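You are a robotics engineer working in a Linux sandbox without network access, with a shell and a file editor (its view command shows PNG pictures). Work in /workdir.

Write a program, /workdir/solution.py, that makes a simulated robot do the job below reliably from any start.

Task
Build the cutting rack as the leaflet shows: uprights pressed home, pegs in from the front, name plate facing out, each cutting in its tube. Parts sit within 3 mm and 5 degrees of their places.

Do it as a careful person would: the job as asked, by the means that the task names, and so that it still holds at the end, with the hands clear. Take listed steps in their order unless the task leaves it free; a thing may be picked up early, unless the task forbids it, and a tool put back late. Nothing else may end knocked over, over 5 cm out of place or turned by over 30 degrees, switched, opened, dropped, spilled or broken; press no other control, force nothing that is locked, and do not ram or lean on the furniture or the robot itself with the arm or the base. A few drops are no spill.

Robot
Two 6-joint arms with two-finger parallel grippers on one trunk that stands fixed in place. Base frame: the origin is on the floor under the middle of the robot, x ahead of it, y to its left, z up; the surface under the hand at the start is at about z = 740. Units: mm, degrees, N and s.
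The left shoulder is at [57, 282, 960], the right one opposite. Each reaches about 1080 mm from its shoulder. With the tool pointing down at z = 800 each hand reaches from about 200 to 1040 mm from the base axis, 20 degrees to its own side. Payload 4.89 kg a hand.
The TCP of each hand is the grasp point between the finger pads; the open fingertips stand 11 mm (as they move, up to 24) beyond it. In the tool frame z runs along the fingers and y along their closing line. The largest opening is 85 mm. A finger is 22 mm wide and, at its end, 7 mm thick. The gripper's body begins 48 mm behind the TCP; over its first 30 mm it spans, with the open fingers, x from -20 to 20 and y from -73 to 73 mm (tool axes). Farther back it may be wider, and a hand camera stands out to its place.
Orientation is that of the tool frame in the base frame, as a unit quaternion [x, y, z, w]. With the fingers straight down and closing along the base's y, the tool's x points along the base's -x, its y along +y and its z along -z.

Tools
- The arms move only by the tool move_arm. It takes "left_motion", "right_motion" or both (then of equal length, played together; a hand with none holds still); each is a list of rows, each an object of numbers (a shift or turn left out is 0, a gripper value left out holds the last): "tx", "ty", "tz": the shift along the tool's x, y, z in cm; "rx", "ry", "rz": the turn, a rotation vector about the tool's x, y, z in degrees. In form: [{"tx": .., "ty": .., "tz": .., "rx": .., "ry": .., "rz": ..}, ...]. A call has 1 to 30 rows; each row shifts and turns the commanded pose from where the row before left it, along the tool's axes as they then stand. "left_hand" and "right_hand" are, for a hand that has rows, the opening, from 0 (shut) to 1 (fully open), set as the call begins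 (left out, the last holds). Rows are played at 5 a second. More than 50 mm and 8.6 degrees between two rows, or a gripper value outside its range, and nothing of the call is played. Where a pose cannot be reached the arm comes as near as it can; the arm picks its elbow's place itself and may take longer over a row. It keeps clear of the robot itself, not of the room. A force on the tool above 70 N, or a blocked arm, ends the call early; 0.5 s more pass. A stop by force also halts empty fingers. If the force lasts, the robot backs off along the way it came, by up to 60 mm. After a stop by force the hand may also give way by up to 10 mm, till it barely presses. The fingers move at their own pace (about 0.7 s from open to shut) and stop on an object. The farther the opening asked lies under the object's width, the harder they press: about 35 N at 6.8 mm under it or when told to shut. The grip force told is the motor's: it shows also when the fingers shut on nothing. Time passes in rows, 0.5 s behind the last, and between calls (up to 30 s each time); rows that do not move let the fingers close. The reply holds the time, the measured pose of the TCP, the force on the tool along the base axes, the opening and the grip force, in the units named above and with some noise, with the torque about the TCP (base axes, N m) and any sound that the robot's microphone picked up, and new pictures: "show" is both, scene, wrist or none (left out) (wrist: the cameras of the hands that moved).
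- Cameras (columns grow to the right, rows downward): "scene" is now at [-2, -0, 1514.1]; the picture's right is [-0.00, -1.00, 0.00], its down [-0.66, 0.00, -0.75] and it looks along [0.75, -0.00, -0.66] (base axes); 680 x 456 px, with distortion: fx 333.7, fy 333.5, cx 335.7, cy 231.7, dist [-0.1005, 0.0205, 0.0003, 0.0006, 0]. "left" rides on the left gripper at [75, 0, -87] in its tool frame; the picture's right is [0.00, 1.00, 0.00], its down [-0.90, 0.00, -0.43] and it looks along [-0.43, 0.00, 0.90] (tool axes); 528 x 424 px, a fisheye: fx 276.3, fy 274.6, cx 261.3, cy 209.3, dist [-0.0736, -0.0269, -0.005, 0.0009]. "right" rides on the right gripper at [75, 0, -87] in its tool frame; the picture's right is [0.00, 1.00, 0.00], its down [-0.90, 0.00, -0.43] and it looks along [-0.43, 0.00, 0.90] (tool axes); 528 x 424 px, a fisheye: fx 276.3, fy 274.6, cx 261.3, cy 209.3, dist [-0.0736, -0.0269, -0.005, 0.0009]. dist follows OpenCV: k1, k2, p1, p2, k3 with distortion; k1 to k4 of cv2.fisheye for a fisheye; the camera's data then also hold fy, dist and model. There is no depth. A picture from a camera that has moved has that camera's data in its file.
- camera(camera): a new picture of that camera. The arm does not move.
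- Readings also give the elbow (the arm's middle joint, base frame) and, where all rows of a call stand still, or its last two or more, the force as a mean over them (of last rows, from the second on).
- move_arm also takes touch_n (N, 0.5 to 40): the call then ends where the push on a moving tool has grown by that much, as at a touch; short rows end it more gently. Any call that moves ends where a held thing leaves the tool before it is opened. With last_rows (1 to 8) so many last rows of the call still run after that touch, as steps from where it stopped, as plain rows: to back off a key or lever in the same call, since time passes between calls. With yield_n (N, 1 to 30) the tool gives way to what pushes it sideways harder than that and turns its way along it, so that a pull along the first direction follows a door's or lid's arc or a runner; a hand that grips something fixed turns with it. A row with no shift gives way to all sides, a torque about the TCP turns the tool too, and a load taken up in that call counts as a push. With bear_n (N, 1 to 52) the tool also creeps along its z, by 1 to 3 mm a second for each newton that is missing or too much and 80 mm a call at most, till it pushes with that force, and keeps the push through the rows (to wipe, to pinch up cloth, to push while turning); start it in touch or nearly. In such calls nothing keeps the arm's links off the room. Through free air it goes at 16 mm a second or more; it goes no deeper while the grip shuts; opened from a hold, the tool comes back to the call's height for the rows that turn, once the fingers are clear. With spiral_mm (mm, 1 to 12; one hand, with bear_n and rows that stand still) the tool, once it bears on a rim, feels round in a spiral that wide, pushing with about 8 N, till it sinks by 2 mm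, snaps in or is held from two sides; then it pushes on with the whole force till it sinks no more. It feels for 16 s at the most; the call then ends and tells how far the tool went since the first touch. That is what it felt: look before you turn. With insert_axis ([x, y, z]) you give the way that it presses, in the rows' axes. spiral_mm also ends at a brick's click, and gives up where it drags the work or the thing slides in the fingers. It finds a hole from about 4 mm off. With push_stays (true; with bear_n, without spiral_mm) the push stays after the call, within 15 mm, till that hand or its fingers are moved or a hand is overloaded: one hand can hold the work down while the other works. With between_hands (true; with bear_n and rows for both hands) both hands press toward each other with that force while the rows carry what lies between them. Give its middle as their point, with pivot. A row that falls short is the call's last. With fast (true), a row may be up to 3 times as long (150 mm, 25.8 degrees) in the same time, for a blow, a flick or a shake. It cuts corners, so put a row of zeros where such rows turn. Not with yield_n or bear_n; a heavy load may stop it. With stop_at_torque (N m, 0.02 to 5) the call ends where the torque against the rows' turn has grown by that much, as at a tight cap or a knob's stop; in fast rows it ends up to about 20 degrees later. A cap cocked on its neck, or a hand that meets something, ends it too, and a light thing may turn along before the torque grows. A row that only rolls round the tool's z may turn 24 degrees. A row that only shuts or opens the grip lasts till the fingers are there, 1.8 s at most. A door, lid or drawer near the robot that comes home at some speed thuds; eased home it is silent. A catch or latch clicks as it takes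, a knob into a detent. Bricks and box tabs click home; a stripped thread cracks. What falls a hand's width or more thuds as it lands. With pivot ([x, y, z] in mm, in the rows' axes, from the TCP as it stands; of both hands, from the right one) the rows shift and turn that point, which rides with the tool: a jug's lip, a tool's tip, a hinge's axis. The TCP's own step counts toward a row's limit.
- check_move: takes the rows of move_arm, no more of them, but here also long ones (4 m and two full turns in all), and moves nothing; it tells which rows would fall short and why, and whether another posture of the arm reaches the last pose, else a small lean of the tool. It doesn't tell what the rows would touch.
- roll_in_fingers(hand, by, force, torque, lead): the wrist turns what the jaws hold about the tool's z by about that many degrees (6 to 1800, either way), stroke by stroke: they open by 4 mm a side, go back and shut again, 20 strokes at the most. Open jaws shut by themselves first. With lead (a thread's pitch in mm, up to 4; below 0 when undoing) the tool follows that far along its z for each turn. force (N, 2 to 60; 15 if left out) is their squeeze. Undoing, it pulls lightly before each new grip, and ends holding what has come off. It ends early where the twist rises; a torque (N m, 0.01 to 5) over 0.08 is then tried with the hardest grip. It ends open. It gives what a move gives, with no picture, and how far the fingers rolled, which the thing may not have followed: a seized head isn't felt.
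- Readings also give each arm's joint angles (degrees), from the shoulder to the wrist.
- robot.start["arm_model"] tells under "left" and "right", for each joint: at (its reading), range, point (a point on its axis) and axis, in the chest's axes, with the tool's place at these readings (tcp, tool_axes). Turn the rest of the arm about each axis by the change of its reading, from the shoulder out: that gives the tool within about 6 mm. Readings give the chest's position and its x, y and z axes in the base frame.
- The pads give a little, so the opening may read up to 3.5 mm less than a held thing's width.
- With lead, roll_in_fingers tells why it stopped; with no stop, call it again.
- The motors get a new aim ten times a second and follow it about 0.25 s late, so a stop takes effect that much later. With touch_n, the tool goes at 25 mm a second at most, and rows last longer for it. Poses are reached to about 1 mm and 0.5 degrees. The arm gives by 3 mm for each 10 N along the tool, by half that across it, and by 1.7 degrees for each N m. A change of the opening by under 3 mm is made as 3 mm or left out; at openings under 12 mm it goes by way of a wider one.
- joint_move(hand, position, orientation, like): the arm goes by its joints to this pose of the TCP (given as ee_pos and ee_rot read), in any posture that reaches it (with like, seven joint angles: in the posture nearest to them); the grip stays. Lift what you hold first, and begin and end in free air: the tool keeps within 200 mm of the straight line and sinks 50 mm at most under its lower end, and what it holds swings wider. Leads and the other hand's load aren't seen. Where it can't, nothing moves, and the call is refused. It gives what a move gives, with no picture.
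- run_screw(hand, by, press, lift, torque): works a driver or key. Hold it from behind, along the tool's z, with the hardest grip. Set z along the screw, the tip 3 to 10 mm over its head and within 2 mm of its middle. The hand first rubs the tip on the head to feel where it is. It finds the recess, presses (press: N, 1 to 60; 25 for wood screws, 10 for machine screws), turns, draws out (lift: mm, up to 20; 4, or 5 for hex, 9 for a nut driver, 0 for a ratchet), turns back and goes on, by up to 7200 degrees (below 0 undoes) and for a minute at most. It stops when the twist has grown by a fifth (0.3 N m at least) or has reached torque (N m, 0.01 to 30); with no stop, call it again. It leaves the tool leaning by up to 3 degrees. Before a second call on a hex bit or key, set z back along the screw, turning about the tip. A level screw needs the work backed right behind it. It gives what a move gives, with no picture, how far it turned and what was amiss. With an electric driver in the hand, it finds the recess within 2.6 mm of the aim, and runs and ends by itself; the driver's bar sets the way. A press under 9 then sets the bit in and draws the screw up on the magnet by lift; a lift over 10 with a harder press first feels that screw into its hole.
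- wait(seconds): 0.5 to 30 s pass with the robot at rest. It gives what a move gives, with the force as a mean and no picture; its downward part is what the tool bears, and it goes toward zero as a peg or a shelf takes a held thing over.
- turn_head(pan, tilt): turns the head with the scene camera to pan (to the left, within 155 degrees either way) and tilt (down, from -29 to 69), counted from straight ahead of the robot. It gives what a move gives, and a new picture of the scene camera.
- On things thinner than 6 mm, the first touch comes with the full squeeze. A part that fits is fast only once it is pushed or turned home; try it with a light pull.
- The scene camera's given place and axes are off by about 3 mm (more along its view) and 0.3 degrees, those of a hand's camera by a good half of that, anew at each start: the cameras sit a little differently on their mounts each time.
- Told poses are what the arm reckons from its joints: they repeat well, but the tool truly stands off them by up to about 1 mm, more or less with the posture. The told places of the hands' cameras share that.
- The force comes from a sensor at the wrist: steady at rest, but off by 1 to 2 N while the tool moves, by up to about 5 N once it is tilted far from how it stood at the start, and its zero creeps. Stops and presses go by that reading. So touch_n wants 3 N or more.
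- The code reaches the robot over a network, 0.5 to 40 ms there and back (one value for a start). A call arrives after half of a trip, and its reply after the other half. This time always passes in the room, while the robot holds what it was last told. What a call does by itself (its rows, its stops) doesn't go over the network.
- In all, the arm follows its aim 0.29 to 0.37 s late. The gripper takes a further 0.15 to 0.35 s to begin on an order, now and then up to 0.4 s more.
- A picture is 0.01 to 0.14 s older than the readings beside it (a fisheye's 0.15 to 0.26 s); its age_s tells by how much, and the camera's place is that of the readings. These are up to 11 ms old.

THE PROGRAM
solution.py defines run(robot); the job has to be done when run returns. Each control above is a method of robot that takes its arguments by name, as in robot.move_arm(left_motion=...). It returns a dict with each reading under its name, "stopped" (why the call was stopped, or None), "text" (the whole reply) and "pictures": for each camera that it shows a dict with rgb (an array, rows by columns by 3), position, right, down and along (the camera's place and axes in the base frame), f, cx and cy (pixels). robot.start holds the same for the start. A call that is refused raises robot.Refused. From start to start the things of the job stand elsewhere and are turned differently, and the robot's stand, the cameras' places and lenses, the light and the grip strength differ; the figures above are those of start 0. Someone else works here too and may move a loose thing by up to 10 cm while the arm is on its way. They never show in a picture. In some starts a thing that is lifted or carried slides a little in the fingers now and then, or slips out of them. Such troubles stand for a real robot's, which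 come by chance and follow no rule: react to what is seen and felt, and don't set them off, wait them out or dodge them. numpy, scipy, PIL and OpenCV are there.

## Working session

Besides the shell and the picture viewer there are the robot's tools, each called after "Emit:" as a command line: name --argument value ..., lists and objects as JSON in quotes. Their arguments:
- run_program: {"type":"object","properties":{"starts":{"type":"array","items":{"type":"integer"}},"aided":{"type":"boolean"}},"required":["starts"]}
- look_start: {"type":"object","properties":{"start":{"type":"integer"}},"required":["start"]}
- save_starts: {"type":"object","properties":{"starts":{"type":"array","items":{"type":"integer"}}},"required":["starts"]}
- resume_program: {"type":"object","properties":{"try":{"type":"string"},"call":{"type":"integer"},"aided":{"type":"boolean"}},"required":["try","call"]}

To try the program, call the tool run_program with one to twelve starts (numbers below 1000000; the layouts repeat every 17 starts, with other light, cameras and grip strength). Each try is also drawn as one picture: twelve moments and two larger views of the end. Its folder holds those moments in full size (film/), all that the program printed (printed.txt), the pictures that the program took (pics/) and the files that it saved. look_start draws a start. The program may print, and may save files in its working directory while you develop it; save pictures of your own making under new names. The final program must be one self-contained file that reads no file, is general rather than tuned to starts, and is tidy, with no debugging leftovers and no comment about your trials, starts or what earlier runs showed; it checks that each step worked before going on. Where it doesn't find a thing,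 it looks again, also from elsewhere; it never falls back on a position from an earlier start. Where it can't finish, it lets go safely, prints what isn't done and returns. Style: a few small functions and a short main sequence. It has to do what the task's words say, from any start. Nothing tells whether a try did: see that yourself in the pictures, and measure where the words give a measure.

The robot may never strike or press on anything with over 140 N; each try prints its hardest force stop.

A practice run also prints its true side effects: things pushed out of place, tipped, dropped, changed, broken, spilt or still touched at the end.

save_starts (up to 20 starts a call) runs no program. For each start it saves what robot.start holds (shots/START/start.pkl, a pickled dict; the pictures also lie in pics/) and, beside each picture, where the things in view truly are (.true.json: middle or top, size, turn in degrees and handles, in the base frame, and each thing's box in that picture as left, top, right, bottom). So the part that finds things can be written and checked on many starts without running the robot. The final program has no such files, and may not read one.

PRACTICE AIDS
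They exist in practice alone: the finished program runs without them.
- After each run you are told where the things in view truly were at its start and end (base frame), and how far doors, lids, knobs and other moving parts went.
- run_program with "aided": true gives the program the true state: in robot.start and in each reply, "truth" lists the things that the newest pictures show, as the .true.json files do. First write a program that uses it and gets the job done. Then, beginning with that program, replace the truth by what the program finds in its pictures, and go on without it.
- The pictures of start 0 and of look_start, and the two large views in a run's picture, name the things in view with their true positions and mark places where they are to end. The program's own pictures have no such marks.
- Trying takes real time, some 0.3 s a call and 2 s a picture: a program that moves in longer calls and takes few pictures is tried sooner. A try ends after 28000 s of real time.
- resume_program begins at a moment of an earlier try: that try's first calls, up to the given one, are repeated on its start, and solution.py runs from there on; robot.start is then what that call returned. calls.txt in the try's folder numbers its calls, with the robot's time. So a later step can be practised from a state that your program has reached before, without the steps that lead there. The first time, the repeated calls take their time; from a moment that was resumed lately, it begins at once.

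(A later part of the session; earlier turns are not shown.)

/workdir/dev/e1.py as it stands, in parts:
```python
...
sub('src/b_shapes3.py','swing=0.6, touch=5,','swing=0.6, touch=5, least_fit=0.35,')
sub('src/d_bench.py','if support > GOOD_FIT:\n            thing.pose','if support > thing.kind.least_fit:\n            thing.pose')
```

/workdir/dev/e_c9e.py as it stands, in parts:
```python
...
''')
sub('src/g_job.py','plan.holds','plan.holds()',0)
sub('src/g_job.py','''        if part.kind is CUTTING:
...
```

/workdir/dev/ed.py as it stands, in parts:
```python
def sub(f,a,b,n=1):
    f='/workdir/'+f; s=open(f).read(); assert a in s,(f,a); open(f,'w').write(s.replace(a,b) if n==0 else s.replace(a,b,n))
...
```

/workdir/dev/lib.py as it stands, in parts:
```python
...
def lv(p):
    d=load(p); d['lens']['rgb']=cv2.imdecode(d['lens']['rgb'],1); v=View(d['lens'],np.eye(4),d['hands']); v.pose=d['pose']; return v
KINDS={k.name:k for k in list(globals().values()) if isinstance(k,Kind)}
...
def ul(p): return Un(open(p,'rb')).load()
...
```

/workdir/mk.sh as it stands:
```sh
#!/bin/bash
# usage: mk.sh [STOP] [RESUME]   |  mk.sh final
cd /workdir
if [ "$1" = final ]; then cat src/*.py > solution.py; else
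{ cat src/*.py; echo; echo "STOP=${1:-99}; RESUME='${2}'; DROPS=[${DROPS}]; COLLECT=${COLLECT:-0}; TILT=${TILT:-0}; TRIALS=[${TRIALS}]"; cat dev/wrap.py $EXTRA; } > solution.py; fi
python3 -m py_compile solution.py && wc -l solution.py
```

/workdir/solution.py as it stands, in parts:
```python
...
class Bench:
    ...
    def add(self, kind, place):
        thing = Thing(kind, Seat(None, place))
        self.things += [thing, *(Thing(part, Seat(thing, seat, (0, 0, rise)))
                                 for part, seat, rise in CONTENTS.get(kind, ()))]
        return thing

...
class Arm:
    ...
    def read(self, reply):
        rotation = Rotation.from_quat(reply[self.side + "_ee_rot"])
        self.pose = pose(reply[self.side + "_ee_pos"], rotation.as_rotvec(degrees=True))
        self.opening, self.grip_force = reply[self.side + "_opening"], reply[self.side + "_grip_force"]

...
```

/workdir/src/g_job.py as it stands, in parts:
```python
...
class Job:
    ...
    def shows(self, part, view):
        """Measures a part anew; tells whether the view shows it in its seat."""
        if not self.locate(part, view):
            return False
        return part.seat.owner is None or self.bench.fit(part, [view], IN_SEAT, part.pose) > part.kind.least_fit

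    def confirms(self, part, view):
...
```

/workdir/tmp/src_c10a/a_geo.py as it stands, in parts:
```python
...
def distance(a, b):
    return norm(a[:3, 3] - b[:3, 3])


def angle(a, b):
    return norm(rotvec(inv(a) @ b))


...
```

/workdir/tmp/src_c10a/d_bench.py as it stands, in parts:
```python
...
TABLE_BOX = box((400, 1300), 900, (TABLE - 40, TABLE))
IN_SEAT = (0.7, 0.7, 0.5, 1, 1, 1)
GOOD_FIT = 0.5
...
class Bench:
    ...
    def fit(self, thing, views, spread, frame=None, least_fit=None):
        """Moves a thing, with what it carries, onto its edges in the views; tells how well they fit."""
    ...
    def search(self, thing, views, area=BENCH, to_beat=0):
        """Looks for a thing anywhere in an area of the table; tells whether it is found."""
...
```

```bash
cd /workdir && cat dev/sf.py dev/t43.py; sed -n '/=== STEP 4/,/=== STEP 6/p' runs/057_start221/log.txt | cut -c1-150 | head -120
```

```text
# show fits: sf.py run idx... ; crop around thing, raw | overlay
from lib import *
run=glob.glob(f'/workdir/runs/{sys.argv[1]}*')[0]; rows=[]; k=float(os.environ.get('K',3)); w=int(os.environ.get('W',260))
for i in sys.argv[2:]:
    b,t,ids,spread,frame=ul(f'{run}/f{i}.pkl'); v=lv(f'{run}/v{ids[0]}.pkl')
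    t2=KINDS[t.kind.name]; sup=b.fit(t,[v],spread,frame)
    E=np.concatenate([x.edges for x in b.family(t)]); E=visible_edges(v,E,grown(b.boxes(),-1.5)); print(i,t.kind.name,len(E),round(float(sup),2))
    raw=cv2.resize(v.lens['rgb'],None,fx=k,fy=k,interpolation=cv2.INTER_CUBIC); P=E[:,0].mean(0) if len(E) else t.pose[:3,3]
    rows.append(stack([crop(raw,v,P,k,w),crop(overlay(v,E,k,raw.copy()),v,P,k,w)],int(os.environ.get('AX',0))))
save('/workdir/tmp/a.png',stack(rows,1-int(os.environ.get('AX',0))))
import glob,re,collections,numpy as np,sys
D=collections.defaultdict(list)
for f in sorted(sum((glob.glob(f'/workdir/runs/{r}*/log.txt') for r in sys.argv[1:]),[])):
    best={}
    for l in open(f):
        m=re.search(r'fit(\d+) v(\d+) ([a-z ]+?)( HELD)? sup ([\d.]+)',l)
        if m: k=(m[2],m[3]+(m[4] or '')); best[k]=max(best.get(k,(0,0)),(float(m[5]),int(m[1])))
    for (v,k),(s,i) in best.items(): D[k].append((s,f[23:-8],i))
for k,a in sorted(D.items()): print(k,len(a),np.percentile([x[0] for x in a],(5,50)).round(2),' '.join(f'{s}@{r}:{i}' for s,r,i in sorted(x for x in a if x[1] not in ('216','229'))[:7]))
[284|390] === STEP 4 peg (resume call 284) real 480
[284|390] PICK peg  [779.9 389.4 740. ] left cost 2.8 w 20 o 34 at [-13.5   0.   28.3] z [0.0, -0.0, -1.0] yaw -17 spare 211
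[286|396]   l grip 34.0 -> 33.5 0.1 F [0.0, 0.7, -0.3] 
[288|397]   fit180 v288 peg sup 0.86 d -0.5 0.2 0.0 / 0.00 0.00 -1.29  at 779.3 389.6 -18.05
[290|403]   l move touch_n=6 err [ 0.5 -0.7  0.2] -0.01yaw F [-0.6, 0.2, 0.4] T0.04 33.5 
[292|404]   fit181 v292 peg sup 0.87 d 0.2 -0.2 0.0 / 0.00 0.00 1.03  at 779.6 389.3 -17.02
[294|406]   l grip 12.0 -> 20.0 32.6 F [-0.2, 0.3, 0.4] 
[295|409]   l move touch_n=25 err [ 0.  -0.2  0. ] -0.00yaw F [0.0, 0.1, -0.2] T-0.01 20.0 
[297|410]   fit182 v297 peg HELD sup 0.85 d -0.0 0.0 -0.0 / 0.00 0.02 -0.01
[297|410]   fit183 v297 peg HELD sup 0.89 d -0.0 0.0 -0.0 / 0.00 0.18 -0.01
[297|410]   fit184 v297 peg HELD sup 0.89 d -0.0 0.0 0.0 / 0.00 -0.01 -0.00
[297|410] PLACE peg [850.9 230.9 842.3]
[300|417]   fit185 v300 peg HELD sup 0.91 d -0.0 -0.3 -0.0 / -0.00 -0.00 0.03
[300|417]   fit186 v300 peg HELD sup 0.93 d -0.0 -0.3 -0.6 / -0.00 1.56 0.01
[300|417]   fit187 v300 peg HELD sup 1.00 d 0.0 -0.1 -0.0 / -0.01 0.50 0.00
[300|417]   fit188 v300 base sup 0.78 d 0.4 -0.4 0.0 / 0.00 0.00 0.13  at 846.1 55.6 -2.53
[300|417]   fit189 v300 upright sup 0.82 d -0.3 0.2 0.0 / -0.21 0.51 -0.14
[301|418]   l move touch_n=12 err [-0.3 -0.4 -0.4] 0.19yaw F [-0.2, 0.2, -0.2] T0.02 20.0 
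[302|420]   l move touch_n=4 err [-0.   0.4 -0.2] 0.19yaw F [0.0, 0.2, 0.2] T0.02 20.0 
[303|422]   l move touch_n=4 err [-4.7  0.1  0.1] -0.00yaw F [-0.4, 0.6, -0.8] T0.01 20.0 stopped in row 10 
[305|423]   fit190 v305 peg HELD sup 1.00 d 0.0 0.1 0.0 / -0.00 -0.01 -0.01
[305|423]   fit191 v305 peg HELD sup 1.00 d 0.0 0.2 0.0 / -0.00 -0.10 -0.01
[305|423]   fit192 v305 peg HELD sup 0.98 d 0.0 0.0 -0.0 / -0.00 0.01 -0.00
[305|423]   fit193 v305 base sup 0.83 d 0.0 0.2 0.0 / 0.00 0.00 -0.04  at 846.1 55.7 -2.57
[305|423]   fit194 v305 upright sup 1.00 d 0.0 0.1 0.0 / 0.12 -0.19 -0.13
[306|426]   l move touch_n=25 err [-0.  -0.1  0.2] 0.00yaw F [0.2, 0.2, 0.6] T0.01 20.0 
[309|428]   fit195 v309 peg HELD sup 0.87 d 0.1 0.2 0.1 / 0.01 -0.00 -0.03
[309|428]   fit196 v309 peg HELD sup 0.95 d 0.0 0.3 0.5 / -0.00 0.47 0.00
[309|428]   fit197 v309 peg HELD sup 0.96 d -0.0 0.0 0.0 / -0.01 0.16 0.01
[309|428]   fit198 v309 base sup 0.79 d -0.2 -0.0 0.0 / 0.00 0.00 0.05  at 845.8 55.7 -2.52
[309|428]   fit199 v309 upright sup 0.79 d 0.1 0.0 0.0 / -0.00 -0.19 0.04
[310|430]   l move touch_n=12 err [ 0.1  0.4 -0.1] -0.07yaw F [0.0, 0.4, 0.1] T0.01 20.0 
[311|431]   l move touch_n=4 err [ 0.2 -0.6  0.5] -0.07yaw F [-0.5, 0.4, 0.9] T0.02 20.0 
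[312|434]   l move touch_n=4 err [-6.6  0.2  0.3] -0.00yaw F [-1.1, 0.9, -0.1] T0.01 20.0 stopped in row 8 (
[314|435]   fit200 v314 peg HELD sup 0.91 d -0.1 -0.3 -0.1 / -0.00 0.00 0.03
[314|435]   fit201 v314 peg HELD sup 0.91 d -0.0 -0.3 -0.3 / -0.00 0.38 0.02
[314|435]   fit202 v314 peg HELD sup 0.89 d -0.0 -0.0 0.0 / -0.00 0.06 0.01
[314|435]   fit203 v314 base sup 0.80 d 0.2 0.1 0.0 / 0.00 0.00 0.03  at 846.1 55.8 -2.50
[314|435]   fit204 v314 upright sup 0.90 d -0.2 -0.1 -0.1 / 0.66 -0.12 -0.08
[315|437]   l move touch_n=25 err [-0.1 -0.3 -0. ] -0.00yaw F [-0.5, 0.7, 0.0] T0.01 20.0 
[318|440]   fit205 v318 peg HELD sup 0.91 d 0.0 0.2 0.0 / 0.00 -0.01 -0.02
[318|440]   fit206 v318 peg HELD sup 0.87 d 0.0 0.2 0.6 / -0.00 0.37 -0.01
[318|440]   fit207 v318 peg HELD sup 0.87 d 0.0 0.0 -0.0 / 0.00 0.07 0.00
[318|440]   fit208 v318 base sup 0.78 d -0.2 0.1 0.0 / 0.00 0.00 -0.09  at 845.9 55.9 -2.59
[318|440]   fit209 v318 upright sup 0.86 d 0.0 0.1 -0.0 / -0.60 -0.01 0.01
[319|441]   l move touch_n=12 err [-0.6  0.2 -0.4] 0.07yaw F [0.1, 0.3, -0.3] T0.02 20.0 
[320|443]   l move touch_n=4 err [-0.1  0.8 -0.2] 0.07yaw F [-0.4, 0.5, 0.2] T0.01 20.0 
[321|446]   l move touch_n=4 err [-3.6 -0.4 -0.5] 0.12yaw F [-1.0, 0.2, -1.1] T0.02 20.0 stopped in row 11 
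[323|447]   fit210 v323 peg HELD sup 0.87 d -0.0 -0.1 -0.0 / -0.00 0.01 0.03
[323|447]   fit211 v323 peg HELD sup 0.93 d 0.0 -0.2 -0.4 / -0.00 -0.52 0.03
[323|447]   fit212 v323 peg HELD sup 0.93 d 0.0 -0.0 -0.0 / -0.00 -0.03 0.02
[323|447]   fit213 v323 base sup 0.81 d 0.4 -0.6 0.0 / 0.00 0.00 -0.16  at 846.3 55.3 -2.75
[323|447]   fit214 v323 upright sup 0.91 d -0.3 0.0 -0.1 / 0.30 0.20 -0.09
[324|449]   l move touch_n=25 err [-0.4  0.1  1.6] -0.00yaw F [0.0, 0.9, -0.1] T0.00 20.0 
[324|449] TROUBLE in place : the peg does not go in
[324|449] RECOVER peg
[324|449] PLACE peg [779.9 389.4 740. ]
[327|455]   fit215 v327 peg HELD sup 0.87 d 0.0 0.2 0.0 / 0.00 -0.01 -0.01
[327|455]   fit216 v327 peg HELD sup 0.98 d -0.0 0.2 0.4 / 0.00 -1.98 0.01
[327|455]   fit217 v327 peg HELD sup 0.98 d -0.0 0.0 0.1 / -0.00 -0.14 0.01
[328|456]   l move touch_n=12 err [-0.1  0.1 -0.4] 0.26yaw F [-0.2, 0.2, 0.3] T0.02 20.0 
[329|462]   l move touch_n=4 err [0.7 0.2 5.6] -0.00yaw F [-0.2, 0.4, 1.0] T0.02 20.0 stopped in row 23 
[330|463]   l grip 34.0 -> 34.0 0.1 F [-0.3, 0.6, 0.4] 
[333|466]   fit218 v333 peg sup 0.90 d 0.2 0.3 0.0 / 0.00 0.00 0.15  at 780.1 389.7 -16.61
[334|467]   l grip 34.0 -> 34.0 0.2 F [0.0, 0.2, -0.2] 
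[338|473]   fit219 v338 base sup 0.89 d 0.1 0.8 0.0 / 0.00 0.00 0.10  at 846.5 56.1 -2.65
[338|473]   fit220 v338 base sup 0.83 d 0.0 0.0 -0.0 / 0.00 0.00 -0.02  at 846.5 56.1 -2.67
[338|473]   fit221 v338 peg sup 0.27 d 0.0 0.0 0.0 / -0.00 0.00 -0.00
[353|490]   TRACE peg True [786.2 387.3 749. ] up [0.0, 0.0, 1.0]
[353|490] RECOVERED None 780.4 389.0 740.0 / -0.00 -0.00 -16.14
[353|490] PICK peg  [780.4 389.  740. ] left cost 2.9 w 20 o 34 at [-13.5   0.   28.3] z [0.0, -0.0, -1.0] yaw -16 spare 211
[355|509]   l grip 34.0 -> 34.0 0.1 F [0.1, 0.6, 0.5] 
[357|510]   fit222 v357 peg sup 0.90 d 0.1 0.4 0.0 / -0.00 -0.00 -0.23  at 780.5 389.4 -16.37
[359|515]   l move touch_n=6 err [0.3 0.2 0.2] -0.07yaw F [-0.3, 0.2, 0.4] T0.02 34.0 
[361|516]   fit223 v361 peg sup 0.87 d -0.1 0.1 0.0 / 0.00 0.00 0.41  at 780.4 389.5 -15.96
[363|519]   l grip 12.0 -> 20.0 33.3 F [0.0, 0.5, 0.2] 
[364|521]   l move touch_n=25 err [ 0.8 -0.3 -0.7] 0.00yaw F [-0.3, 0.3, -0.2] T0.00 20.0 
[366|522]   fit224 v366 peg HELD sup 0.95 d 0.1 -0.1 0.0 / -0.00 -0.01 0.01
[366|522]   fit225 v366 peg HELD sup 0.95 d 0.0 -0.1 0.3 / -0.00 -0.96 -0.00
[366|522]   fit226 v366 peg HELD sup 0.95 d 0.0 -0.0 0.0 / -0.00 -0.05 -0.01
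[366|522] PLACE peg [851.4 231.1 842.3]
[369|529]   fit227 v369 peg HELD sup 0.93 d 0.0 0.2 0.0 / 0.00 0.01 -0.03
[369|529]   fit228 v369 peg HELD sup 0.96 d -0.0 0.3 0.4 / 0.00 -0.27 -0.02
[369|529]   fit229 v369 peg HELD sup 0.96 d -0.1 0.0 0.1 / -0.00 -0.06 -0.01
[369|529]   fit230 v369 base sup 0.80 d -0.5 -0.1 -0.0 / 0.00 0.00 0.00  at 846.0 56.0 -2.67
[369|529]   fit231 v369 upright sup 0.79 d -0.0 -0.0 0.0 / -0.17 -0.17 0.07
[370|530]   l move touch_n=12 err [ 0.3  0.  -0.1] 0.32yaw F [0.1, -0.1, 0.1] T0.01 20.0 
[371|532]   l move touch_n=4 err [-0.3  0.1  0.4] -0.26yaw F [-0.2, 0.2, 0.3] T0.02 20.0 
[372|535]   l move touch_n=4 err [-0.1  0.7 -0.6] 0.00yaw F [-0.1, 0.5, -0.1] T0.01 20.0 
[374|536]   fit232 v374 peg HELD sup 0.88 d -0.1 -0.1 -0.1 / -0.00 0.00 0.01
[374|536]   fit233 v374 peg HELD sup 0.96 d -0.0 -0.1 -1.2 / -0.01 2.36 0.01
[374|536]   fit234 v374 peg HELD sup 0.96 d -0.0 -0.1 0.1 / -0.01 0.57 0.00
[374|536]   fit235 v374 base sup 0.80 d 0.6 -0.3 0.0 / 0.00 0.00 -0.02  at 846.6 55.7 -2.69
[374|536]   fit236 v374 upright sup 0.93 d -0.2 -0.0 0.0 / -0.37 0.28 0.08
[375|540]   l move touch_n=4 err [-0.9  0.4  0.2] 0.00yaw F [-1.2, 0.6, -0.4] T0.02 20.0 stopped in row 17 
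[377|541]   fit237 v377 peg HELD sup 0.89 d -0.0 0.1 0.0 / 0.01 0.01 -0.00
[377|541]   fit238 v377 peg HELD sup 0.89 d -0.0 0.1 0.0 / 0.00 1.93 0.00
[377|541]   fit239 v377 peg HELD sup 0.89 d -0.0 -0.0 0.7 / -0.00 2.95 0.01
[377|541]   fit240 v377 base sup 0.85 d -0.4 0.3 0.0 / 0.00 0.00 0.03  at 846.2 56.1 -2.67
[377|541]   fit241 v377 upright sup 0.99 d 0.0 -0.2 0.0 / 0.19 -0.30 0.07
[378|543]   l grip 34.0 -> 34.0 0.1 F [-0.1, 0.2, 0.1] 
[381|546]   fit242 v381 base sup 0.88 d 0.4 -0.1 0.0 / 0.00 0.00 0.00  at 846.6 56.0 -2.66
[381|546]   fit243 v381 peg sup 0.80 d -0.1 0.5 -0.0 / -0.31 -0.21 -0.22
[381|546] === STEP 5 peg (resume call 381) real 642
[381|546] PICK peg  [813.6 459.8 740. ] left cost 5.0 w 20 o 34 at [-17.   0.  30.] z [0.15, 0.08, -0.98] yaw 27 spare 218
[383|550]   l grip 34.0 -> 34.0 0.0 F [-0.3, 0.4, 0.5] 
[385|551]   fit244 v385 peg sup 0.83 d -0.3 0.6 0.0 / 0.00 0.00 0.11  at 813.3 460.4 26.97
[387|557]   l move touch_n=6 err [-0.6  0.1  0.2] 0.18yaw F [-0.4, 0.2, 0.0] T0.01 34.0 
[389|558]   fit245 v389 peg sup 1.00 d 0.0 -0.0 0.0 / 0.00 0.00 -0.22  at 813.3 460.4 26.75
[391|561]   l grip 12.0 -> 20.0 32.7 F [-0.1, 0.5, 0.2] 
[392|563]   l move touch_n=25 err [-0.5 -0.2 -0.5] 0.00yaw F [0.0, 0.5, -0.4] T-0.02 20.0 
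[394|564]   fit246 v394 peg HELD sup 0.93 d -0.1 0.1 -0.0 / -0.00 -0.01 -0.02
[394|564]   fit247 v394 peg HELD sup 0.87 d -0.1 0.1 -0.3 / 0.00 0.98 -0.01
[394|564]   fit248 v394 peg HELD sup 0.89 d -0.1 0.0 0.0 / 0.00 0.04 -0.00
[394|564] PLACE peg [ 835.5 -119.1  842.2]
[398|573]   fit249 v398 peg HELD sup 0.95 d 0.0 -0.0 0.0 / 0.00 0.00 0.01
[398|573]   fit250 v398 peg HELD sup 0.95 d 0.0 0.0 0.3 / -0.00 2.41 0.02
[398|573]   fit251 v398 peg HELD sup 0.95 d 0.0 0.0 -0.0 / -0.00 0.14 0.02
[398|573]   fit252 v398 base sup 0.77 d -0.8 0.4 0.0 / 0.00 0.00 -0.08  at 845.8 56.3 -2.75
[398|573]   fit253 v398 upright sup 0.65 d 0.2 0.0 0.1 / -0.27 0.30 0.02
```

```bash
cd /workdir/dev && export OMP_NUM_THREADS=1 OPENBLAS_NUM_THREADS=1 && cat > t46.py <<'E'
from lib import *
import lib,re,collections,multiprocessing as mp
def job(d):
    R=[]
    for l in open(d+'/log.txt'):
        m=re.search(r'fit(\d+) v(\d+) ([a-z ]+?)( HELD)? sup ([\d.]+)',l)
        if not m or m[4] or ' at ' in l: continue
        if float(m[5])>KINDS[m[3]].least_fit+.12: continue
        try: b,t,ids,sp,fr=ul(f'{d}/f{m[1]}.pkl'); v=lv(f'{d}/v{ids[0]}.pkl')
        except Exception as e: continue
        p=t.seat; out=[]
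        for sc in (1,2,3):
            t.seat=p; P=t.pose; s=b.fit(t,[v],np.array(sp)*sc,fr,least_fit=0); out.append(f'{s:.2f}({distance(P,t.pose):.1f},{angle(P,t.pose):.1f})')
        R.append((m[3],d[14:]+':'+m[1],*out))
    return R
R=sum(mp.Pool(2).map(job,sorted(glob.glob('/workdir/runs/05[3-7]*'))),[])
for r in sorted(R): print(*r)
E
python3 t46.py | head -120
```

```text
cutting 055_start213:402 0.37(0.1,0.0) 0.69(1.5,0.5) 0.71(1.6,0.8)
cutting 055_start215:443 0.31(0.3,0.1) 0.80(1.4,0.4) 0.80(1.5,0.5)
cutting 055_start218:460 0.33(0.1,0.0) 0.36(1.1,0.5) 0.47(2.3,0.5)
cutting 055_start218:462 0.26(0.1,0.0) 0.26(0.4,0.2) 0.37(1.7,0.4)
cutting 055_start219:436 0.28(0.1,0.0) 0.47(1.0,0.4) 0.61(2.9,0.8)
cutting 055_start219:438 0.37(0.1,0.0) 0.11(0.6,0.2) 0.67(2.7,0.8)
cutting 055_start225:410 0.30(0.1,0.0) 0.52(0.8,0.2) 0.63(2.3,0.6)
cutting 057_start221:458 0.37(0.1,0.0) 0.48(1.4,0.6) 0.67(2.0,0.5)
cutting 057_start221:534 0.37(0.4,0.1) 0.66(1.3,0.3) 0.69(1.5,0.5)
cutting 057_start222:468 0.26(0.1,0.0) 0.60(1.5,0.5) 0.69(1.6,0.4)
cutting 057_start222:508 0.34(0.7,0.2) 0.91(1.4,0.5) 0.91(1.4,0.7)
cutting 057_start224:394 0.32(0.5,0.1) 0.91(1.3,0.6) 0.97(1.3,1.4)
cutting 057_start227:442 0.32(0.2,0.1) 0.59(0.9,0.4) 0.64(2.5,1.0)
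cutting 057_start230:467 0.24(0.2,0.0) 0.73(1.4,0.3) 0.84(1.5,0.2)
cutting 057_start230:472 0.32(0.2,0.1) 0.57(1.3,0.4) 0.62(1.5,0.3)
cutting 057_start231:471 0.37(0.1,0.1) 0.49(1.9,0.8) 0.60(2.2,0.3)
cutting 057_start231:473 0.30(0.1,0.0) 0.41(0.8,0.4) 0.63(2.4,0.4)
cutting 057_start231:475 0.29(0.2,0.1) 0.68(2.4,0.7) 0.68(2.6,1.2)
cutting 057_start232:494 0.37(0.0,0.0) 0.51(1.7,0.7) 0.60(1.9,0.5)
cutting 057_start232:515 0.35(0.1,0.1) 0.69(1.0,0.3) 0.62(1.1,0.3)
cutting 057_start246:407 0.29(0.2,0.0) 0.87(1.3,0.6) 0.90(1.3,0.9)
dark rail 055_start216:90 0.29(0.5,0.4) 0.35(1.8,0.8) 0.38(2.3,0.3)
dark rail 055_start229:100 0.27(0.3,1.4) 0.33(1.9,2.3) 0.38(2.5,2.6)
dark rail 055_start229:103 0.27(0.5,1.3) 0.33(2.7,2.4) 0.51(7.5,2.5)
dark rail 055_start229:98 0.26(0.3,0.7) 0.32(2.0,0.8) 0.34(2.4,1.0)
dark rail 056_start229:2 0.27(0.8,1.3) 0.36(1.8,2.5) 0.38(2.8,2.3)
dark rail 057_start246:114 0.32(0.0,1.0) 0.33(0.3,1.6) 0.33(0.8,2.8)
dark rail 057_start246:117 0.31(0.2,1.0) 0.32(0.3,1.6) 0.35(0.5,1.7)
green rail 055_start213:262 0.59(0.2,0.3) 0.73(0.4,0.7) 0.73(0.6,1.1)
green rail 055_start218:268 0.50(0.2,0.5) 0.63(1.3,0.6) 0.59(1.4,0.3)
green rail 057_start222:155 0.24(0.2,1.2) 0.32(0.5,2.8) 0.25(6.4,3.2)
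green rail 057_start222:404 0.62(0.1,0.4) 0.62(0.2,0.4) 0.61(0.6,0.4)
green rail 057_start227:338 0.54(0.1,0.2) 0.68(1.2,0.5) 0.68(1.5,0.8)
name plate 055_start214:221 0.38(0.1,0.1) 0.38(0.9,1.2) 0.75(1.9,2.6)
name plate 055_start214:224 0.42(0.0,0.1) 0.35(0.6,0.5) 0.70(6.5,7.0)
peg 055_start213:184 0.12(0.0,0.0) 0.10(0.3,0.0) 0.07(0.9,0.6)
peg 055_start217:187 0.24(0.1,0.0) 0.32(0.5,0.3) 0.39(2.2,1.2)
peg 055_start218:217 0.53(0.2,0.1) 0.76(0.8,0.6) 0.89(0.9,1.4)
peg 057_start221:221 0.27(0.0,0.0) 0.22(0.5,0.1) 0.46(3.4,2.4)
peg 057_start223:183 0.49(0.3,0.2) 0.84(1.1,0.7) 0.87(1.2,1.7)
peg 057_start223:185 0.39(0.1,0.1) 0.78(0.9,0.7) 0.83(1.0,1.5)
peg 057_start223:188 0.49(0.2,0.1) 0.71(0.8,0.7) 0.80(1.0,1.5)
peg 057_start230:209 0.49(0.1,0.0) 0.32(0.5,0.2) 0.51(2.1,1.1)
tube 055_start213:381 0.35(0.2,0.7) 0.52(1.3,4.5) 0.74(1.4,5.0)
tube 055_start213:400 0.47(0.2,0.8) 0.73(0.3,1.1) 0.60(0.9,3.9)
tube 055_start213:421 0.19(0.1,0.5) 0.67(0.1,0.6) 0.43(0.3,1.0)
tube 055_start213:440 0.55(0.1,0.3) 0.05(0.2,0.7) 0.60(1.9,5.8)
tube 055_start213:459 0.18(0.0,0.1) 0.36(0.9,3.8) 0.50(1.1,4.4)
tube 055_start213:480 0.57(0.0,0.2) 0.57(0.7,2.8) 0.93(0.7,3.1)
tube 055_start213:501 0.53(0.0,0.1) 0.58(0.6,2.3) 0.58(0.6,2.4)
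tube 055_start214:378 0.50(0.1,0.6) 0.50(0.1,0.6) 0.33(1.4,4.6)
tube 055_start214:397 0.64(0.1,0.5) 0.68(0.6,2.5) 0.59(0.6,2.8)
tube 055_start214:416 0.32(0.1,0.2) 0.53(0.8,3.2) 0.63(0.9,3.7)
tube 055_start214:435 0.41(0.0,0.1) 0.65(0.6,2.5) 0.59(2.2,8.4)
tube 055_start214:454 0.41(0.2,0.8) 0.73(0.3,1.2) 0.73(1.3,4.5)
tube 055_start214:499 0.30(0.0,0.1) 0.70(0.8,3.2) 0.60(0.7,2.9)
tube 055_start215:363 0.52(0.1,0.3) 0.71(0.7,3.0) 0.76(0.7,3.1)
tube 055_start215:384 0.62(0.1,0.4) 0.67(0.2,0.7) 0.62(0.2,0.8)
tube 055_start215:403 0.61(0.1,0.3) 0.61(0.2,1.0) 0.67(0.3,1.0)
tube 055_start215:422 0.55(0.2,0.8) 0.55(0.3,1.2) 0.64(1.0,3.8)
tube 055_start215:441 0.52(0.3,1.4) 0.62(0.5,2.0) 0.43(0.6,2.4)
tube 055_start215:479 0.26(0.4,1.5) 0.84(0.6,2.7) 0.89(0.6,2.7)
tube 055_start216:349 0.21(0.2,0.9) 0.31(0.7,2.8) 0.38(0.7,2.8)
tube 055_start217:421 0.50(0.2,1.0) 0.50(1.0,3.7) 0.60(1.2,4.3)
tube 055_start217:440 0.57(0.2,0.9) 0.86(1.1,4.2) 0.81(1.1,4.3)
tube 055_start217:459 0.65(0.1,0.4) 0.61(0.3,1.1) 0.57(0.3,1.1)
tube 055_start217:478 0.42(0.0,0.1) 0.53(0.7,2.6) 0.63(0.9,3.4)
tube 055_start217:499 0.44(0.2,0.8) 0.50(0.8,3.2) 0.61(1.3,4.5)
tube 055_start217:518 0.43(0.2,0.7) 0.64(0.3,1.4) 0.57(1.6,6.0)
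tube 055_start218:401 0.38(0.2,0.7) 0.29(1.1,4.0) 0.48(1.3,4.6)
tube 055_start218:420 0.39(0.2,0.8) 0.67(0.8,3.3) 0.56(0.8,3.3)
tube 055_start218:439 0.25(0.1,0.6) 0.70(0.4,1.5) 0.70(0.4,1.6)
tube 055_start218:486 0.47(0.2,0.9) 0.68(0.8,3.3) 0.63(0.9,3.7)
tube 055_start218:507 0.50(0.0,0.1) 0.69(0.5,2.0) 0.75(0.5,2.2)
tube 055_start219:377 0.72(0.2,0.6) 0.33(1.1,4.1) 0.83(1.4,4.8)
tube 055_start219:396 0.09(0.3,1.4) 0.59(0.9,4.0) 0.55(0.9,3.9)
tube 055_start219:415 0.15(0.0,0.0) 0.65(0.7,2.9) 0.65(0.7,2.9)
tube 055_start219:434 0.61(0.2,0.9) 0.50(0.5,2.3) 0.56(0.5,2.3)
tube 055_start219:455 0.59(0.2,0.9) 0.41(0.8,3.3) 0.71(1.0,3.7)
tube 055_start219:474 0.50(0.1,0.3) 0.57(0.2,1.0) 0.71(0.3,1.4)
tube 055_start220:419 0.58(0.2,0.7) 0.58(0.3,1.4) 0.32(2.2,7.5)
tube 055_start220:440 0.25(0.3,1.2) 0.50(0.9,3.6) 0.35(0.9,3.7)
tube 055_start220:461 0.15(0.0,0.1) 0.60(0.6,2.3) 0.60(0.9,3.5)
tube 055_start220:503 0.22(0.1,0.6) 0.56(0.8,3.3) 0.83(0.7,3.2)
tube 055_start220:522 0.53(0.2,0.8) 0.82(0.8,3.2) 0.65(0.9,3.5)
tube 055_start225:385 0.52(0.1,0.2) 0.52(0.1,0.2) 0.52(0.1,0.2)
tube 055_start225:427 0.22(0.2,0.8) 0.65(0.8,3.4) 0.48(1.1,4.3)
tube 055_start225:448 0.21(0.2,0.7) 0.63(0.6,2.3) 0.63(0.3,1.5)
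tube 055_start225:469 0.39(0.1,0.5) 0.56(0.9,3.5) 0.78(1.0,4.0)
tube 055_start225:488 0.43(0.3,1.4) 0.67(0.6,2.4) 0.62(0.6,2.4)
tube 057_start216:395 0.69(0.3,1.1) 0.56(0.9,3.6) 0.50(0.9,3.7)
tube 057_start216:433 0.53(0.1,0.4) 0.27(0.8,3.2) 0.67(1.0,3.8)
tube 057_start216:452 0.50(0.2,0.7) 0.67(0.3,1.3) 0.50(1.5,5.5)
tube 057_start216:471 0.47(0.2,0.9) 0.53(0.3,1.3) 0.65(0.4,1.8)
tube 057_start221:435 0.15(0.0,0.1) 0.45(0.5,2.2) 0.40(0.5,2.2)
tube 057_start221:454 0.65(0.2,0.8) 0.55(1.1,4.3) 0.75(1.2,4.6)
tube 057_start221:475 0.64(0.2,0.8) 0.55(1.2,4.3) 0.59(1.2,4.3)
tube 057_start221:494 0.52(0.0,0.2) 0.26(1.0,3.7) 0.57(1.2,4.4)
tube 057_start221:513 0.33(0.2,0.8) 0.60(0.3,1.3) 0.13(1.9,5.9)
tube 057_start221:532 0.68(0.2,1.0) 0.68(0.9,3.6) 0.63(1.0,3.7)
tube 057_start221:568 0.67(0.2,0.8) 0.67(0.2,0.8) 0.52(0.1,0.6)
tube 057_start222:428 0.59(0.2,0.8) 0.00(0.0,0.0) 0.27(1.8,5.4)
tube 057_start222:447 0.50(0.2,1.0) 0.55(0.9,3.6) 0.59(1.0,3.8)
tube 057_start222:466 0.65(0.2,0.8) 0.80(0.8,3.0) 0.55(0.9,3.5)
tube 057_start222:485 0.50(0.1,0.3) 0.92(0.3,1.1) 0.92(0.3,1.1)
tube 057_start222:506 0.33(0.0,0.1) 0.80(0.6,2.6) 0.67(1.0,4.3)
tube 057_start222:525 0.65(0.2,0.9) 0.82(0.3,1.4) 0.65(2.0,7.7)
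tube 057_start224:388 0.20(0.1,0.5) 0.65(0.8,3.2) 0.65(0.9,3.5)
tube 057_start224:428 0.60(0.2,1.0) 0.70(0.2,1.0) 0.70(0.2,1.0)
tube 057_start224:447 0.59(0.1,0.6) 0.59(0.1,0.6) 0.59(0.2,0.6)
tube 057_start224:468 0.60(0.2,0.8) 0.53(0.2,0.9) 0.60(0.7,2.9)
tube 057_start224:489 0.67(0.1,0.3) 0.67(0.1,0.3) 0.57(0.1,0.6)
tube 057_start226:383 0.45(0.2,0.8) 0.60(0.3,1.3) 0.65(0.3,1.3)
tube 057_start226:402 0.48(0.1,0.4) 0.52(0.1,0.6) 0.57(0.1,0.4)
tube 057_start226:421 0.48(0.3,1.3) 0.67(0.4,1.9) 0.71(0.4,1.9)
tube 057_start226:442 0.21(0.2,0.9) 0.68(0.4,1.8) 0.68(0.5,1.9)
tube 057_start226:461 0.44(0.1,0.2) 0.56(0.2,0.9) 0.50(1.4,5.0)
tube 057_start226:480 0.31(0.1,0.6) 0.69(0.4,1.5) 0.69(0.4,1.6)
tube 057_start227:381 0.60(0.1,0.3) 0.65(0.1,0.5) 0.40(2.1,6.1)
tube 057_start227:400 0.59(0.1,0.5) 0.23(1.2,4.1) 0.59(1.4,4.9)
```

```bash
cd /workdir/dev && cp -r ../src ../tmp/src_c11a && python3 - <<'E'
from ed import *
sub('src/d_bench.py','IN_SEAT = (0.7, 0.7, 0.5, 1, 1, 1)','IN_SEAT = np.array((0.7, 0.7, 0.5, 1, 1, 1))')
sub('src/g_job.py','''        return part.seat.owner is None or self.bench.fit(part, [view], IN_SEAT, part.pose) > part.kind.least_fit
''','''        fits = (self.bench.fit(part, [view], scale * IN_SEAT, part.pose) for scale in (1, 2))
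        return part.seat.owner is None or any(support > part.kind.least_fit for support in fits)
''')
E
cd .. && ls runs/057_start232 | grep -v '^[vfs][0-9]' | head -50; cat runs/057_start232/printed.txt; ls dev | head -100
```

```text
calls.txt
ck0.pkl
ck1.pkl
ck10.pkl
ck11.pkl
ck12.pkl
ck13.pkl
ck14.pkl
ck15.pkl
ck16.pkl
ck17.pkl
ck18.pkl
ck2.pkl
ck3.pkl
ck4.pkl
ck5.pkl
ck6.pkl
ck7.pkl
ck8.pkl
ck9.pkl
film
film.png
log.txt
pics
printed.txt
solution.py
The rack is built.
base.py
c1.py
c2.py
c3.py
cl.py
cl2.py
cl3.py
col.py
dl.py
e1.py
e2.py
e3.py
e4.py
e5.py
e6.py
e7.py
e_.py
e_c9a.py
e_c9b.py
e_c9c.py
e_c9d.py
e_c9e.py
ed.py
exp1.py
exp2.py
exp3.py
exp4.py
exp5.py
exp6.py
exp7.py
exp8.py
fit.py
lib.py
m1.py
m2.py
m3.py
m4.py
mklay.py
sf.py
sv.py
t1.py
t10.py
t11.py
t12.py
t13.py
t14.py
t15.py
t16.py
t17.py
t18.py
t19.py
t2.py
t20.py
t21.py
t22.py
t23.py
t24.py
t25.py
t26.py
t27.py
t28.py
t29.py
t30.py
t31.py
t32.py
t33.py
t34.py
t35.py
t40.py
t41.py
t42.py
t43.py
t44.py
t45.py
t46.py
t5.py
t6.py
t7.py
t8.py
t9.py
thud.py
v1.py
view.py
wrap.py
x1.py
```

```bash
cd /workdir && grep '=== STEP 4' runs/057_start223/log.txt && ./mk.sh 7 /workdir/runs/057_start223/ck4.pkl
```

```text
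[272|390] === STEP 4 peg (resume call 272) real 467
1546 solution.py
```

Emit:
resume_program --try "057_start223" --call 272

```text
start 223: the program ran to its end; ended at 576 s after 112 calls; force stops 0; side effects: none; picture: runs/058_start223/film.png
truly, at the start (base frame, mm): rack base middle [852.0, 7.0, 756.0], turned -83.0 degrees; locking peg middle [698.0, 351.0, 749.0], turned -116.0 degrees; locking peg middle [806.0, 466.0, 749.0], turned -60.0 degrees; dark rail middle [728.0, 12.0, 756.0], turned -95.0 degrees; green rail middle [992.0, -19.0, 756.0], turned -89.0 degrees; rooting tube middle [708.0, 264.0, 808.0], turned -90.0 degrees; pothos cutting middle [809.0, -419.0, 812.0], turned -83.0 degrees; rooting tube middle [763.0, 264.0, 808.0], turned -90.0 degrees; inch plant cutting middle [979.0, 358.0, 812.0], turned -92.0 degrees; rooting tube middle [818.0, 264.0, 808.0], turned -90.0 degrees; coleus cutting middle [859.0, 362.0, 812.0], turned -92.0 degrees; rooting tube middle [716.0, -268.0, 808.0], turned -92.0 degrees; pothos cutting middle [929.0, -404.0, 812.0], turned -83.0 degrees; rooting tube middle [771.0, -270.0, 808.0], turned -92.0 degrees; inch plant cutting middle [919.0, 360.0, 812.0], turned -92.0 degrees; rooting tube middle [826.0, -272.0, 808.0], turned -92.0 degrees
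truly, at the end (base frame, mm): rack base middle [852.0, 7.0, 756.0], turned -83.0 degrees; locking peg middle [834.0, 182.0, 851.0], turned -83.0 degrees; locking peg middle [876.0, -167.0, 851.0], turned -83.0 degrees; dark rail middle [857.0, 8.0, 793.0], turned -83.0 degrees; green rail middle [857.0, 7.0, 838.0], turned -83.0 degrees; rooting tube middle [708.0, 264.0, 808.0], turned -90.0 degrees; rooting tube middle [763.0, 264.0, 808.0], turned -90.0 degrees; inch plant cutting middle [979.0, 358.0, 812.0], turned -92.0 degrees; rooting tube middle [818.0, 264.0, 808.0], turned -90.0 degrees; coleus cutting middle [859.0, 362.0, 812.0], turned -92.0 degrees; rooting tube middle [716.0, -268.0, 808.0], turned -92.0 degrees; pothos cutting middle [929.0, -404.0, 812.0], turned -83.0 degrees; rooting tube middle [771.0, -270.0, 808.0], turned -92.0 degrees; inch plant cutting middle [919.0, 360.0, 812.0], turned -92.0 degrees; rooting tube middle [826.0, -272.0, 808.0], turned -92.0 degrees; name plate middle [820.0, 4.0, 779.0], turned -83.0 degrees
```

```bash
cd /workdir && ./mk.sh final && awk 'length>120' solution.py | head; python3 -m pyflakes solution.py 2>&1 | head; python3 - <<'E'
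import ast,re,collections
s=open('/workdir/solution.py').read()
t=ast.parse(s)
names=set()
for n in ast.walk(t):
    if isinstance(n,(ast.FunctionDef,ast.ClassDef)): names.add(n.name)
    elif isinstance(n,ast.Name) and isinstance(n.ctx,ast.Store): names.add(n.id)
    elif isinstance(n,ast.alias): names.add((n.asname or n.name))
    elif isinstance(n,ast.arg): names.add(n.arg)
print([n for n in names if len(re.findall(r'\b'+n+r'\b',s))<2])
E
grep -n 'open(\|print(' solution.py; grep -n -B3 'def fingertip' solution.py
```

```text
1414 solution.py
python3.13: No module named pyflakes
['run']
1337:                print(f"{trouble}; trying again".capitalize())
1408:        print("The rack is built.")
1411:        print(f"Giving up: {trouble}. Not in place:", ", ".join(f"{n} x {kind.name}" for kind, n in missing.items()))
171-        cost += (lean / 5) ** 2 + (max(depths) - depth) / 3
172-        ways.append((cost, width, tool @ at(shift * pitch, 0, depth - fingertip(width))))
173-    return ways
174:def fingertip(opening):
```

```bash
cd /workdir && printf '\n\n' >> src/b_shapes.py && ./mk.sh final && python3 - <<'E'
import re
L=open('/workdir/solution.py').read().split('\n')
for i,l in enumerate(L):
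    if re.match(r'(def |class |@|# -----)',l) and not re.match(r'@',L[i-1]) and not (L[i-1]=='' and (L[i-2]=='' or L[i-2].startswith('#'))): print(i+1,l)
E
```

```text
1416 solution.py
```

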